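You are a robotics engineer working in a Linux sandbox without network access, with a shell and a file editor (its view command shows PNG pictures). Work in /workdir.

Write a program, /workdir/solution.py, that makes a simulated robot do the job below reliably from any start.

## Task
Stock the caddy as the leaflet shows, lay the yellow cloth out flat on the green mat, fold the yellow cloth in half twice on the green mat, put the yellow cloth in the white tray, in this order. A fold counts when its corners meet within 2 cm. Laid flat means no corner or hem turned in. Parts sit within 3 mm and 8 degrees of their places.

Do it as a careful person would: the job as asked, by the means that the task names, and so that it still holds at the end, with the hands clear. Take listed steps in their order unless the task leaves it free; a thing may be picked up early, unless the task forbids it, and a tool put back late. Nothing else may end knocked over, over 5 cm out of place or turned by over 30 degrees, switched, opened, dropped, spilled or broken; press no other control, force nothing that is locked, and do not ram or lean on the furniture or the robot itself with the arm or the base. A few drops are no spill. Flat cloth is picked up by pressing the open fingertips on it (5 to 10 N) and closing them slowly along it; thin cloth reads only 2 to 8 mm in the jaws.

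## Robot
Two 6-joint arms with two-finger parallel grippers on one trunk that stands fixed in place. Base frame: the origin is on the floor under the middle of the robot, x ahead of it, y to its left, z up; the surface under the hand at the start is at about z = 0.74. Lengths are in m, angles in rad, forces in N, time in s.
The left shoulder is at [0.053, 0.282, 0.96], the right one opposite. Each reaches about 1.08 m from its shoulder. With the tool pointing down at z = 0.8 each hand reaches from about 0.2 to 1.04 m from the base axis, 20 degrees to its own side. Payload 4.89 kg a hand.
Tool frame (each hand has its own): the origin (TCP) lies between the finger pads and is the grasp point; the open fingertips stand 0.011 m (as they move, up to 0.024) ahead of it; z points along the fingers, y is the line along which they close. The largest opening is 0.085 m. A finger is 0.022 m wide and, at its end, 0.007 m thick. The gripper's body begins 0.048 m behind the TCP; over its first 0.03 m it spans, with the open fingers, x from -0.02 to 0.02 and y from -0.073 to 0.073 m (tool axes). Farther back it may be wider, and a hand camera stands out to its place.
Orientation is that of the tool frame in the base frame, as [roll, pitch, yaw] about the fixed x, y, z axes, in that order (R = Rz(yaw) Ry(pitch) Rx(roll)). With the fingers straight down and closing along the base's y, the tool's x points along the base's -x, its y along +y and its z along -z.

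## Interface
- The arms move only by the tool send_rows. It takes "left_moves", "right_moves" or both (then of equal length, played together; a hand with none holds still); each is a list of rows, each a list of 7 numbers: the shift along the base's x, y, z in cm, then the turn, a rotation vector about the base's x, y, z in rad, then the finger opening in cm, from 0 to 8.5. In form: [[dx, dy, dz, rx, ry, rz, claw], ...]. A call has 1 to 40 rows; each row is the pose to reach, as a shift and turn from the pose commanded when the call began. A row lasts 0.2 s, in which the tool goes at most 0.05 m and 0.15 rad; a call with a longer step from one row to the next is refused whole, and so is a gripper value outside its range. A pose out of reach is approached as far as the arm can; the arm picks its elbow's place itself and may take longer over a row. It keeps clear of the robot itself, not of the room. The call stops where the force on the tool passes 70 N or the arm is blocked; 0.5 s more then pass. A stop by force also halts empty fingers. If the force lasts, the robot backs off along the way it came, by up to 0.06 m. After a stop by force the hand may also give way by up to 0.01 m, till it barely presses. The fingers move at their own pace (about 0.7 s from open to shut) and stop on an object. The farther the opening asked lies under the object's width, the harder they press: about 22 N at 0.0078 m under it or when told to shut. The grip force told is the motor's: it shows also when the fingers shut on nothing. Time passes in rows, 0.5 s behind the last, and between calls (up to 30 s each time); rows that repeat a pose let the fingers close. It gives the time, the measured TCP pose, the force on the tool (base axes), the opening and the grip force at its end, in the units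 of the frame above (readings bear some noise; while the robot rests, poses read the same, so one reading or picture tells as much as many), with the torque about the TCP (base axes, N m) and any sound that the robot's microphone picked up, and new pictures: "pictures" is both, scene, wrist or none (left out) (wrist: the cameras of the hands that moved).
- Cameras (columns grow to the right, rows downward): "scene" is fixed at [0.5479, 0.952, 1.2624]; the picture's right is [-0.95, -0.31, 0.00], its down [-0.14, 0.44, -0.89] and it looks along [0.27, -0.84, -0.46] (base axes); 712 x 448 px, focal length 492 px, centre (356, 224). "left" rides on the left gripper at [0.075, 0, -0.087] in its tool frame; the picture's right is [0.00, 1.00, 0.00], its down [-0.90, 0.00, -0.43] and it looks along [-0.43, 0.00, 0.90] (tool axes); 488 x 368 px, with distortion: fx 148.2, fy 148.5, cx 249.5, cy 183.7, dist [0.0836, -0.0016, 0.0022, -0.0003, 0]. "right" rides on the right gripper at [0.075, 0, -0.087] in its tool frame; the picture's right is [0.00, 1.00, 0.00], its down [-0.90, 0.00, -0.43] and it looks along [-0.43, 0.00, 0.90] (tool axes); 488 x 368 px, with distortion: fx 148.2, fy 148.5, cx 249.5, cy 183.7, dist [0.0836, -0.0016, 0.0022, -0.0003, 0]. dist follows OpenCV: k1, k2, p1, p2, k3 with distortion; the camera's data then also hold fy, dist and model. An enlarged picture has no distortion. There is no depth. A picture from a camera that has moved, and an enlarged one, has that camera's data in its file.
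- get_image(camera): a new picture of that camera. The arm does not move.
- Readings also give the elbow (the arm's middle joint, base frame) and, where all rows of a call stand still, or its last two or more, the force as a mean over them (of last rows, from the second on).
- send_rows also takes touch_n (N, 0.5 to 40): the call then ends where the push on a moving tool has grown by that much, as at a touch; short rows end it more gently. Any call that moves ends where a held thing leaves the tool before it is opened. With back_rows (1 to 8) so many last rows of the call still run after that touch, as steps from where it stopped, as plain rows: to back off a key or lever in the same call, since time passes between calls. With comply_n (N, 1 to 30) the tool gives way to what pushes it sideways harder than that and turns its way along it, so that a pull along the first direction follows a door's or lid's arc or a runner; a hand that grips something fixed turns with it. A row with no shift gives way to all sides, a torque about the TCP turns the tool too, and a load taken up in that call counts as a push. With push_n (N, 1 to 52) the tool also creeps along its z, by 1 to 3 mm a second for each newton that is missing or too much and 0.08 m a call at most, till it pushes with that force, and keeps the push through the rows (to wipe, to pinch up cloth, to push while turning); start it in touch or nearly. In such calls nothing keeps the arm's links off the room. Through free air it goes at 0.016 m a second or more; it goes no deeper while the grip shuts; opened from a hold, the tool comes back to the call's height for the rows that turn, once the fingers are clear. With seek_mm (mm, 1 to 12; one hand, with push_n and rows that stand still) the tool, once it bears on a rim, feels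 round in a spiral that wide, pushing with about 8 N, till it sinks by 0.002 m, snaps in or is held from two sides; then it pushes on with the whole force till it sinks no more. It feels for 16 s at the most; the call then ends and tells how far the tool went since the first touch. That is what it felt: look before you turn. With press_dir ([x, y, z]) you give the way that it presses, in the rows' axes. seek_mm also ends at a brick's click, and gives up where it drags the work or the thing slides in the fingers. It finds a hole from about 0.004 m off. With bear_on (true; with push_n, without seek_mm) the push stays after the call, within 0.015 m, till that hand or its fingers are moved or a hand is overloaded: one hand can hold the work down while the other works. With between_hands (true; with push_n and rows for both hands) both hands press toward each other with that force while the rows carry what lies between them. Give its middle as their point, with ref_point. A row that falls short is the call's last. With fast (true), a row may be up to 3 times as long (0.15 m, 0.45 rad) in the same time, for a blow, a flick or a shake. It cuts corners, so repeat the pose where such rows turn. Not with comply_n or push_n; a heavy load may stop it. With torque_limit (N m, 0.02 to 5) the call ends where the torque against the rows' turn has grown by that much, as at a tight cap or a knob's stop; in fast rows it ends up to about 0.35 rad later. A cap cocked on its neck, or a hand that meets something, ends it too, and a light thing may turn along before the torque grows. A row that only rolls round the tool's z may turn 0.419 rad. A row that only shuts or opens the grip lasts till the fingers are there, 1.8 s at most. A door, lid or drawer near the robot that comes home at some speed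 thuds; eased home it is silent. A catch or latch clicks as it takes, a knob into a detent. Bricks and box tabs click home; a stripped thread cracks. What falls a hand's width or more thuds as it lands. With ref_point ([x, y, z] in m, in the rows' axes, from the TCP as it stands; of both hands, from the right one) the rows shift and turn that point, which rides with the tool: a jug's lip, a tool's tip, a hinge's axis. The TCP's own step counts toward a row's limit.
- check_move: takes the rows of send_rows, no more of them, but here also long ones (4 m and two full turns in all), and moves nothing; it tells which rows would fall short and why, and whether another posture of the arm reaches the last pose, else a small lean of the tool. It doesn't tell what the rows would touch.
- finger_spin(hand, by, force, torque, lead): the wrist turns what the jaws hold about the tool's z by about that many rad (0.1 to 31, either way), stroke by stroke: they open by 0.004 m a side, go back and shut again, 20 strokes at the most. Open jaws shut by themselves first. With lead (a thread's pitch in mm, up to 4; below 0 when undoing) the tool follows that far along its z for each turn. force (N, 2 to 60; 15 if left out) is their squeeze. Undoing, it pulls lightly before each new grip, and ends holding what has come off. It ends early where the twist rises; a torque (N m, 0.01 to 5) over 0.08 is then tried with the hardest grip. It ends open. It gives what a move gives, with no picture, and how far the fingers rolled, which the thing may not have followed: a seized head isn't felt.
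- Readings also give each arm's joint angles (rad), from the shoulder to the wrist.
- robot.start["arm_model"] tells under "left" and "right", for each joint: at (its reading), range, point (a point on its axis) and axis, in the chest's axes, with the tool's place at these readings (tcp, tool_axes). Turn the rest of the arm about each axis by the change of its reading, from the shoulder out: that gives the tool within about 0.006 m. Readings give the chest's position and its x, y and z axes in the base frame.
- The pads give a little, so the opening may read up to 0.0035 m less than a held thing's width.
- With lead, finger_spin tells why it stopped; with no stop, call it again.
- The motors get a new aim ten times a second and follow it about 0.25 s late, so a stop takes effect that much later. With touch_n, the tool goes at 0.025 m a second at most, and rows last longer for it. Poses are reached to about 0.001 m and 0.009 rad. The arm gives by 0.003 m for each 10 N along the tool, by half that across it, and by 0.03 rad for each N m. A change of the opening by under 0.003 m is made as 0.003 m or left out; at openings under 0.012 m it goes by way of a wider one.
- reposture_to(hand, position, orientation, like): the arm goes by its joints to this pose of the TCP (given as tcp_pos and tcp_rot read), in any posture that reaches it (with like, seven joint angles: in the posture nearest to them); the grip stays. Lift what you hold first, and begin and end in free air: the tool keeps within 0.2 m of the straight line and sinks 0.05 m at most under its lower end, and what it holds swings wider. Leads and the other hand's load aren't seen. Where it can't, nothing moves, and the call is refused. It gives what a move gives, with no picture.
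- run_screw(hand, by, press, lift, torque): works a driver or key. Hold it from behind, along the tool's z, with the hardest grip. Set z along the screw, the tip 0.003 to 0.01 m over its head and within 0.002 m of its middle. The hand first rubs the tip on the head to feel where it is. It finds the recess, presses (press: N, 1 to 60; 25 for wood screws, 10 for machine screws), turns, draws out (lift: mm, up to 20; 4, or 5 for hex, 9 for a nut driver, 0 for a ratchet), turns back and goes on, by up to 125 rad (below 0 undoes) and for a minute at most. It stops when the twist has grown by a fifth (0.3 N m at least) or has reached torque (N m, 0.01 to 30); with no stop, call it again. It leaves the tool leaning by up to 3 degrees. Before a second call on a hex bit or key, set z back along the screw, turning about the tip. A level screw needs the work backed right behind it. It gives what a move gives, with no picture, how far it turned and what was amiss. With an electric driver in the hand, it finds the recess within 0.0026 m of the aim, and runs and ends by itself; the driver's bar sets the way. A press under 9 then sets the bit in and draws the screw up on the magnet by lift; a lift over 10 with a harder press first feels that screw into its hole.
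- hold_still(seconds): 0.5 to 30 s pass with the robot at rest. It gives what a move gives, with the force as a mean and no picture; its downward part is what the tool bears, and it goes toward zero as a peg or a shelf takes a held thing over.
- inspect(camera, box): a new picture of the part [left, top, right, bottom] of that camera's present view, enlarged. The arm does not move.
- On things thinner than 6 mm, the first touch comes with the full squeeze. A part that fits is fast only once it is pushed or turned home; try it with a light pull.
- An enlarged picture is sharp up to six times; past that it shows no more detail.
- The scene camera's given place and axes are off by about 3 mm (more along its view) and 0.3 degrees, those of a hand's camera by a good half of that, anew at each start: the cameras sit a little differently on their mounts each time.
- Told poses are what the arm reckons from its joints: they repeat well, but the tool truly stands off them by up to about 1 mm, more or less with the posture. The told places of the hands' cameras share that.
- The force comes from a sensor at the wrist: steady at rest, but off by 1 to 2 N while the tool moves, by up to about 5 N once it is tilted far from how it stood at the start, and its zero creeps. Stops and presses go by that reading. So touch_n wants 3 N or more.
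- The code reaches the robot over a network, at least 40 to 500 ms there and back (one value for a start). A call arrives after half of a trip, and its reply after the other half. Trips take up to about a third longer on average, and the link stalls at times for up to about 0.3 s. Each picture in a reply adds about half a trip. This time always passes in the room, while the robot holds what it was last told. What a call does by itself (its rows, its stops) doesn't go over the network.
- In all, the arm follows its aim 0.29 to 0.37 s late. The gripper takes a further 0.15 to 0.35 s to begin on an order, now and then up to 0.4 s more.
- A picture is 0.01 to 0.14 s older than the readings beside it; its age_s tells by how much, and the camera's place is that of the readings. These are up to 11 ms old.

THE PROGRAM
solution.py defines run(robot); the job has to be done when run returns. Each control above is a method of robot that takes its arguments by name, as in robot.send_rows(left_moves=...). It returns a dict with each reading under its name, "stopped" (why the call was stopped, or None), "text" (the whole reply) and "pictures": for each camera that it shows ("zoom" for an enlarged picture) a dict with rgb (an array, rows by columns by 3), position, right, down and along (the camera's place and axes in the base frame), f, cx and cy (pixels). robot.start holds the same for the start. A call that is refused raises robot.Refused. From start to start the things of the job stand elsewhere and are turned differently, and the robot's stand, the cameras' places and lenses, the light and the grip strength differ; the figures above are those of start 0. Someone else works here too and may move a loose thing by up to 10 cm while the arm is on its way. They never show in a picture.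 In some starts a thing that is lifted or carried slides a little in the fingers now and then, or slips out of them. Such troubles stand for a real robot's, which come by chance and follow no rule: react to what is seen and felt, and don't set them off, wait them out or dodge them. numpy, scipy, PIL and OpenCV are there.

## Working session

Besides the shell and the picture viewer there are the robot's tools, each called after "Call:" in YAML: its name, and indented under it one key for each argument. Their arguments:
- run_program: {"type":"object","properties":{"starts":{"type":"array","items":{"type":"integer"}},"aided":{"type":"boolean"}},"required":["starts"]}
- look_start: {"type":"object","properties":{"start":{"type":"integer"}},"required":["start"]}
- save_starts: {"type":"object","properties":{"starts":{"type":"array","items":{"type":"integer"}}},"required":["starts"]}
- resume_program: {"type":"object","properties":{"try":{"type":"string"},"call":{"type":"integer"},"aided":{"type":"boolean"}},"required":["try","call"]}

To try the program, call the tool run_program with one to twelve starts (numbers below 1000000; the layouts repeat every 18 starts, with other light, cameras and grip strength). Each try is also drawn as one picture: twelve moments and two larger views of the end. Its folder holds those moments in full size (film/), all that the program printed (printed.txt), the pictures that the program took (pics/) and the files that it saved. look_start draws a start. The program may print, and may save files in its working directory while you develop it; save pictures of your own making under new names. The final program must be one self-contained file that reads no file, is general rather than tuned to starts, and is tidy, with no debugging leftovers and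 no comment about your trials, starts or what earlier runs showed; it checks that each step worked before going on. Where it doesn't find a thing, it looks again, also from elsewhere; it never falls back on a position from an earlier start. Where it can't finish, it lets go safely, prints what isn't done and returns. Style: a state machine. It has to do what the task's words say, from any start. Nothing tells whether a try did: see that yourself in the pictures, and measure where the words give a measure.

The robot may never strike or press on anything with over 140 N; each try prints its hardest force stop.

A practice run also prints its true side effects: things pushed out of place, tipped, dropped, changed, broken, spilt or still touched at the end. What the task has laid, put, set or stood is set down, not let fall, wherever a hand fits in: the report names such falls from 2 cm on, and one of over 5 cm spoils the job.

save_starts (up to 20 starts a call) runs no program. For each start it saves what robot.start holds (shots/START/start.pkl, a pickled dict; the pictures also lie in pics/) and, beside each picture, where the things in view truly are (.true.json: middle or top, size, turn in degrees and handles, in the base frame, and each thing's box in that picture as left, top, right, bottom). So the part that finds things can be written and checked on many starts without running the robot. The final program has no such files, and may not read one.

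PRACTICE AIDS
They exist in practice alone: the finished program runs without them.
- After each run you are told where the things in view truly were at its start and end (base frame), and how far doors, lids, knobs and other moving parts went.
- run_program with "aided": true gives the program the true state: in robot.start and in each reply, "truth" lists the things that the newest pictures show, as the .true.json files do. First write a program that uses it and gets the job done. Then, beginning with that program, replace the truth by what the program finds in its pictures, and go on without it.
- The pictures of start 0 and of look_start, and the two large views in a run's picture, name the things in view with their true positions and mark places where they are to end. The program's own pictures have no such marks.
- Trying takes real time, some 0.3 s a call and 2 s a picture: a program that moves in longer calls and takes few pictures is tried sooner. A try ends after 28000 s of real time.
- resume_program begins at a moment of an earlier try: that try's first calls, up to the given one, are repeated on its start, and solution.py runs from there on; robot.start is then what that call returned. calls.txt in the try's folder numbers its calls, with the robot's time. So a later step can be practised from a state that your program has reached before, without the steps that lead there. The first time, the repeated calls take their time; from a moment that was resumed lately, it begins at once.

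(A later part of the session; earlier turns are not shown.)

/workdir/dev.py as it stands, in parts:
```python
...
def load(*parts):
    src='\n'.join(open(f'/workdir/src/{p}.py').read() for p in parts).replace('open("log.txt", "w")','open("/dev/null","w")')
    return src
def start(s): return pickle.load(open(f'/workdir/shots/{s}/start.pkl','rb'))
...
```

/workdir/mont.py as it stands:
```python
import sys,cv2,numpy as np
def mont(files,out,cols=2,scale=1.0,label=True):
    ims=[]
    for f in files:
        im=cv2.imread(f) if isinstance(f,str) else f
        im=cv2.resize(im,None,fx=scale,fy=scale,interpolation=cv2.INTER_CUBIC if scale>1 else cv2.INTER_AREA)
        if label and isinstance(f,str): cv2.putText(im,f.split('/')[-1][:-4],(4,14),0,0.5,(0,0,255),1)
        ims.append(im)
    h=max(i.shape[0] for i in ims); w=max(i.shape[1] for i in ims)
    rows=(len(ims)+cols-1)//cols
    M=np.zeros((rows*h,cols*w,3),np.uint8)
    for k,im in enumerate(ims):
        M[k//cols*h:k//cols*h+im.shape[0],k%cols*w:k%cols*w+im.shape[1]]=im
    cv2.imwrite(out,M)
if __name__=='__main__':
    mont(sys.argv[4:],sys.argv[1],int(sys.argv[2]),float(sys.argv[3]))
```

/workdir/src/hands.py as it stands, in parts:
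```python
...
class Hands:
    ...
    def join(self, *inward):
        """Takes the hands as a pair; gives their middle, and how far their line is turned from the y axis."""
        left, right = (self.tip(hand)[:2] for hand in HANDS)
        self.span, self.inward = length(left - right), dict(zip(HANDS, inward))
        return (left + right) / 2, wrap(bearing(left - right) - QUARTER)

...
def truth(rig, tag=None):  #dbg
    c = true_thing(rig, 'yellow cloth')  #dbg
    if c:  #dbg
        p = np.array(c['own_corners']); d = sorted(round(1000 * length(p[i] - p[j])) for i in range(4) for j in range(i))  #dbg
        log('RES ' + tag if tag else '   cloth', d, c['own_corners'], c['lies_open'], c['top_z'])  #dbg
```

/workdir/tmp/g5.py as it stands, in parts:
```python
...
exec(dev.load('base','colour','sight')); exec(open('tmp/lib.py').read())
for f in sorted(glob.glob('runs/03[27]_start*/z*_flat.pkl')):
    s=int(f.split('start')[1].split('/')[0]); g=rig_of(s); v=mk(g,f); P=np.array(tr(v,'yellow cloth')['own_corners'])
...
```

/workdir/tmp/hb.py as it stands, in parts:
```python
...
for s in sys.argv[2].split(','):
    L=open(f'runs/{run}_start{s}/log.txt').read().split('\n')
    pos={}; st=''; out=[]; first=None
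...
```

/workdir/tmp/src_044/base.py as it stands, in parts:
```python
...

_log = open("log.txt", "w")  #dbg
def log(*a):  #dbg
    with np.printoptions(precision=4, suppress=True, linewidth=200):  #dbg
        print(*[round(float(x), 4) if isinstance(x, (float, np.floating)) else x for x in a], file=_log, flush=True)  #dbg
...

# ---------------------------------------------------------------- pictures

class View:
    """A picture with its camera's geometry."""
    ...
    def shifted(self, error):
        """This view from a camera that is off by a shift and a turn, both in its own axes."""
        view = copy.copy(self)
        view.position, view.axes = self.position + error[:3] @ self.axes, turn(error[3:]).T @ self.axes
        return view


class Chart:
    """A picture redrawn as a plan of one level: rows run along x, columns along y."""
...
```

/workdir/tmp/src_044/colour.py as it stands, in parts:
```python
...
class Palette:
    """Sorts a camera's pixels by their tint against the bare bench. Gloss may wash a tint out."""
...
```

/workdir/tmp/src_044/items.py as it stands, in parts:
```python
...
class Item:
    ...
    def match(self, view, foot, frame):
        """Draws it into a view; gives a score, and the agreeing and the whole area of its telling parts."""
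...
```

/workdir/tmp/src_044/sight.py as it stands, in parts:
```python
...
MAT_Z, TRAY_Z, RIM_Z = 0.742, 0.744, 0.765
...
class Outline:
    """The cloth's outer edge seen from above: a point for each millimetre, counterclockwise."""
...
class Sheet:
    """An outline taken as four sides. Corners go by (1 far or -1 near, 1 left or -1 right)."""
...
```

View /workdir/tmp/m.png

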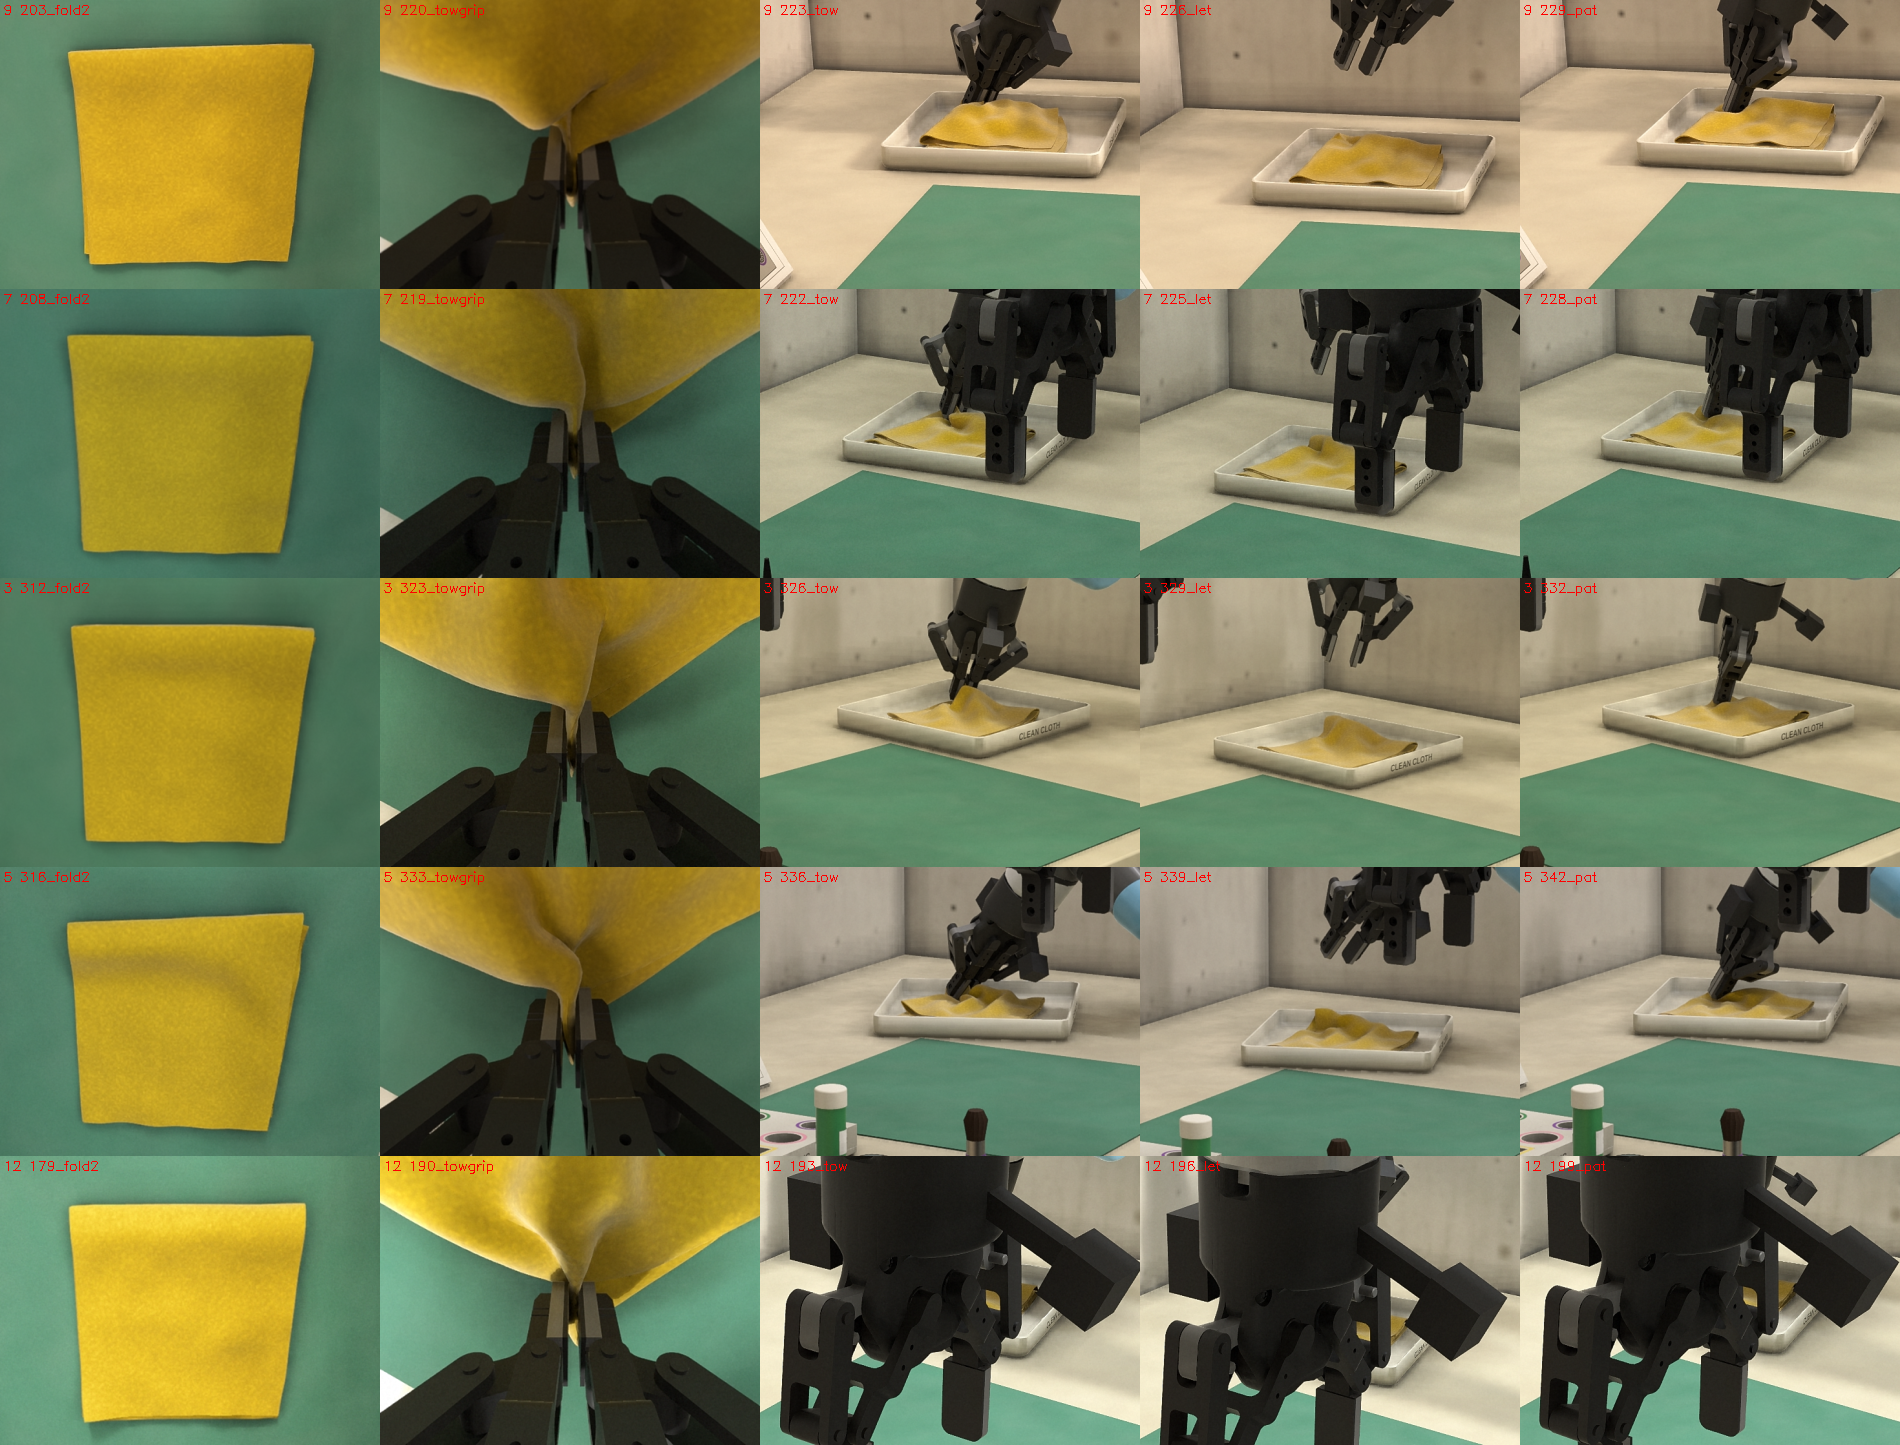

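```bash
cd /workdir && cat > tmp/lay.py <<'E'
import sys,glob,pickle,numpy as np
np.set_printoptions(precision=0,suppress=True,linewidth=220,floatmode='fixed')
def cloth(f):
    t=[t for t in pickle.load(open(f,'rb'))['truth'] or [] if t['name']=='yellow cloth']
    return t[0] if t else None
A=[]
for run in sys.argv[1].split(','):
  for d in sorted(glob.glob(f'runs/{run}_start*')):
    fs=sorted(glob.glob(d+'/z*.pkl'),key=lambda f:int(f.split('/')[-1][1:].split('_')[0]))
    def last(tag):
        L=[f for f in fs if f.endswith('_'+tag+'.pkl')]; return cloth(L[-1]) if L else None
    cs=[last(t) for t in ('fold2','towgrip','tray')]
    if not all(cs): continue
    order=np.argsort(np.array(cs[0]['own_corners'])[:,2],kind='stable'); row=[]
    for c in cs:
        p=np.array(c['own_corners'])[order][:,:2]; m=np.array(c.get('middle') or c.get('centre'))[:2]
        u=p.mean(0)-m; a=np.arctan2(u[1],u[0])-np.pi/4; R=np.array([[np.cos(a),-np.sin(a)],[np.sin(a),np.cos(a)]])
        row.append(((p[1:]-p[0])@R*1000).ravel())
    A.append(row); print(d[5:].ljust(12),*row)
A=np.array(A); print('mean',*A.mean(0)); print('std',*A.std(0))
E
python3 tmp/lay.py 037,041,046; cat > tmp/se.py <<'E'
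import sys,glob,pickle,numpy as np,re
sys.path.insert(0,'.')
src='\n'.join(open(f'src/{p}.py').read() for p in ('base','colour','sight')).replace('open("log.txt", "w")','open("/dev/null","w")')
exec(src)
np.set_printoptions(precision=1,suppress=True,linewidth=220,floatmode='fixed')
for run in sys.argv[1].split(','):
  for d in sorted(glob.glob(f'runs/{run}_start*')):
    st=int(d.split('start')[1])
    for f in sorted(glob.glob(d+'/z*_flat.pkl'))[:1]:
        z=pickle.load(open(f,'rb')); c=[t for t in z['truth'] if t['name']=='yellow cloth'][0]; p=np.array(c['own_corners'])[:,:2]
        try: S=pickle.load(open(f'shots/{st}/start.pkl','rb'))
        except Exception: S=pickle.load(open(f'shots/{st%18}/start.pkl','rb'))
        pal=Palette(View(S['pictures']['left']),1)
        v=View(z['pic']).shifted(z['error']); 
        try: sh=Sheet(Outline(Chart(v,p.min(0)-0.02,p.max(0)+0.02,MAT_Z+0.001),pal))
        except Exception as e: print(d,e); continue
        out=[]
        for k,q in sh.corner.items(): out.append((q-p[np.linalg.norm(p-q,axis=1).argmin()])*1000)
        print(d[5:].ljust(12),*out,sh.lengths*1000)
E
python3 tmp/se.py 044,046
```

```text
037_start14  [-0. -2.  1. -0. -8.  0.] [ -0.  -3.  -1.  -1. -10.  -1.] [  1.  -1.  -3.  -5. -13.  -3.]
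037_start4   [ -1.  -1. -11.  -8.  -9.   1.] [  0.   0. -11.  -8.  -9.  -4.] [  2.   0.  -8. -10.  -9.  -4.]
037_start6   [-2. -4. -1. -2. -4. -2.] [-2. -3. -0. -7. -5. -6.] [-1. -3.  0. -8. -3. -6.]
041_start1   [-6.  0.  3.  2.  0.  3.] [-5. -1.  5. -6.  3. -4.] [-3. -2.  5. -6. -1. -3.]
041_start15  [-5.  0.  2.  2. -2.  3.] [-4. -1.  3. -2. -3. -1.] [ 0.  0.  3. -2. -2. -0.]
041_start4   [-5.  0.  2.  1. -3.  1.] [-4. -1.  1. -0. -5.  0.] [-1. -0.  0. -3. -8. -0.]
041_start5   [-5. -0. 11. -2.  7. -2.] [-5.  0. 13. -5.  1. -5.] [-4. -0. 13. -8.  2. -6.]
041_start8   [-4.  2.  9. -1. -2.  0.] [-3.  1.  8. -5. -1. -4.] [-1. -0.  6. -8. -5. -6.]
046_start12  [-1.  1. -3.  0. -5.  0.] [-1. -1. -2. -8. -9. -8.] [  2.  -1.  -2.  -8. -10.  -7.]
046_start14  [-2. -0. -3.  1. -5. -1.] [-1. -1. -2. -7. -8. -9.] [  1.  -2.  -1. -11. -10. -10.]
046_start3   [11. -2. 10.  0. 11. -2.] [ 9. -2. 10. -4. 10. -5.] [ 6. -2.  8. -5.  4. -4.]
046_start5   [11. -2.  9. -2.  7. -4.] [ 9. -3.  8. -6.  6. -8.] [ 7. -2.  6. -6.  1. -5.]
046_start7   [-3. -0.  4.  1.  0. -4.] [ -2.   0.   6.  -5.  -1. -11.] [  1.  -1.   5.  -7.  -6. -10.]
046_start9   [0. 0. 5. 3. 7. 2.] [ -1.   0.   2.  -0. -13.  -6.] [ -2.  -2.   0.  -7. -20. -13.]
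mean [-1. -1.  3. -0. -0. -0.] [-1. -1.  3. -5. -3. -5.] [ 1. -1.  2. -7. -6. -6.]
std [5. 1. 6. 3. 6. 2.] [4. 1. 6. 3. 6. 3.] [3. 1. 5. 2. 6. 4.]
044_start19  [-0.2 -2.0] [ 1.0 -0.2] [4.6 5.0] [4.7 2.4] [295.0 293.5 296.8 293.2]
044_start21  [1.2 0.8] [2.9 3.8] [13.5  7.9] [-0.9  1.0] [296.1 279.4 293.2 300.1]
044_start22  [ 5.4 -0.9] [-0.6 -1.6] [9.1 5.0] [-0.6 -0.2] [292.7 280.3 292.2 299.0]
044_start23  [0.5 2.4] [ 9.0 11.2] [4.6 3.0] [-2.7 -0.1] [293.0 296.6 295.3 297.3]
044_start24  [-0.7  0.4] [ 0.7 -1.0] [3.9 8.5] [1.3 1.8] [294.8 292.8 297.8 294.2]
044_start25  [2.8 2.2] [3.2 1.4] [ 8.2 14.8] [4.1 3.8] [298.1 286.9 296.3 295.5]
044_start26  [-1.1  2.4] [0.3 1.6] [5.0 5.0] [2.1 2.7] [295.4 292.5 296.4 294.1]
044_start27  [-0.1  1.1] [-2.0 -0.6] [ 5.0 24.2] [1.2 0.3] [295.5 275.2 297.0 295.0]
044_start28  [4.2 0.9] [ 4.8 -1.4] [7.7 3.4] [ 3.0 -2.5] [293.7 294.1 296.0 299.3]
044_start29  [  2.1 -10.1] [-0.3  0.9] [2.2 6.2] [1.0 3.7] [295.9 291.2 297.2 293.9]
046_start12  [-1.4  2.0] [3.7 2.2] [-1.1  1.3] [1.6 1.3] [293.3 298.9 296.0 293.1]
046_start14  [-1.0  3.3] [0.1 1.7] [-4.6  4.0] [-0.0  4.2] [297.5 298.8 293.9 296.1]
046_start15  [2.0 2.1] [2.3 1.1] [2.3 2.0] [5.3 2.8] [296.0 300.0 296.2 293.6]
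046_start2   [ 3.0 -1.2] [ 0.8 -3.5] [ 2.6 -0.6] [0.1 3.5] [294.7 295.2 291.9 297.0]
046_start3   [ 1.9 -0.6] [-0.1  0.1] [-0.2 -1.6] [ 1.9 -1.7] [294.6 296.1 293.1 297.1]
046_start5   [-1.4  2.4] [-1.1  2.8] [-3.7  1.1] [-2.6  1.7] [295.3 295.6 295.3 299.2]
046_start7   [0.9 1.0] [-0.4 -0.5] [-2.2  3.3] [0.2 1.0] [294.6 296.8 294.5 297.8]
046_start9   [0.4 2.9] [-1.0  0.5] [1.8 0.5] [3.9 0.5] [295.6 294.2 296.0 294.5]
```

```bash
cd /workdir && cat > tmp/seq.py <<'E'
# seq.py run width cols start:state:n,...  tags : pictures taken during the n-th visit of a state (first and last of equal tags)
import sys,glob,pickle,cv2,re,numpy as np
sys.path.insert(0,'.')
from mont import mont
run,W,cols=sys.argv[1],int(sys.argv[2]),int(sys.argv[3]); ims=[]
tags=sys.argv[5].split(',') if len(sys.argv)>5 else None
for spec in sys.argv[4].split(','):
    s,state,n=spec.split(':'); k=-1; on=False; shots=[]
    for l in open(f'runs/{run}_start{s}/log.txt'):
        if l.startswith('STATE'):
            on=False
            if l.split()[1]==state: k+=1; on=k==int(n)
        m=re.match(r'  #(\d+) zoom \w+ (\w*)',l)
        if on and m and (tags is None or m[2] in tags): shots.append((int(m[1]),m[2]))
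    row=[]
    for i,(c,t) in enumerate(shots):
        if 0<i<len(shots)-1 and shots[i-1][1]==t==shots[i+1][1]: continue
        im=pickle.load(open(f'runs/{run}_start{s}/z{c:03d}_{t}.pkl','rb'))['pic']['rgb'][:,:,::-1].copy()
        if im.shape[1]>500: im=im[:,62:650]
        im=cv2.resize(im,(W,int(W*0.762)),interpolation=cv2.INTER_AREA)
        cv2.putText(im,f"{s} {c} {t}",(3,14),0,0.45,(0,0,255),1); row.append(im)
    while len(row)%cols: row.append(np.zeros((int(W*0.762),W,3),np.uint8))
    ims+=row
mont(ims,'tmp/m.png',cols,1.0)
E
python3 tmp/seq.py 046 380 5 13:third_corner:0,13:third_corner:1,2:third_corner:1,3:third_corner:0,14:third_corner:0 hangright,trailleft,under,fail; grep -E "^SPAN" runs/046_start{13,2,3,14}/log.txt
```

```text
runs/046_start13/log.txt:SPAN PC 0.3555
runs/046_start13/log.txt:SPAN 0.2595 True
runs/046_start13/log.txt:SPAN PC 0.3365
runs/046_start13/log.txt:SPAN 0.2409 True
runs/046_start2/log.txt:SPAN PC 0.3324
runs/046_start2/log.txt:SPAN 0.218 True
runs/046_start2/log.txt:SPAN 0.2721 True
runs/046_start2/log.txt:SPAN F 0.2758
runs/046_start2/log.txt:SPAN PC 0.3601
runs/046_start2/log.txt:SPAN 0.2526 True
runs/046_start3/log.txt:SPAN PC 0.3531
runs/046_start3/log.txt:SPAN 0.2365 True
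runs/046_start3/log.txt:SPAN PC 0.342
runs/046_start3/log.txt:SPAN 0.2613 True
runs/046_start3/log.txt:SPAN 0.2819 True
runs/046_start3/log.txt:SPAN F 0.2773
runs/046_start14/log.txt:SPAN PC 0.3466
runs/046_start14/log.txt:SPAN 0.2556 True
runs/046_start14/log.txt:SPAN 0.2703 True
runs/046_start14/log.txt:SPAN F 0.2792
```

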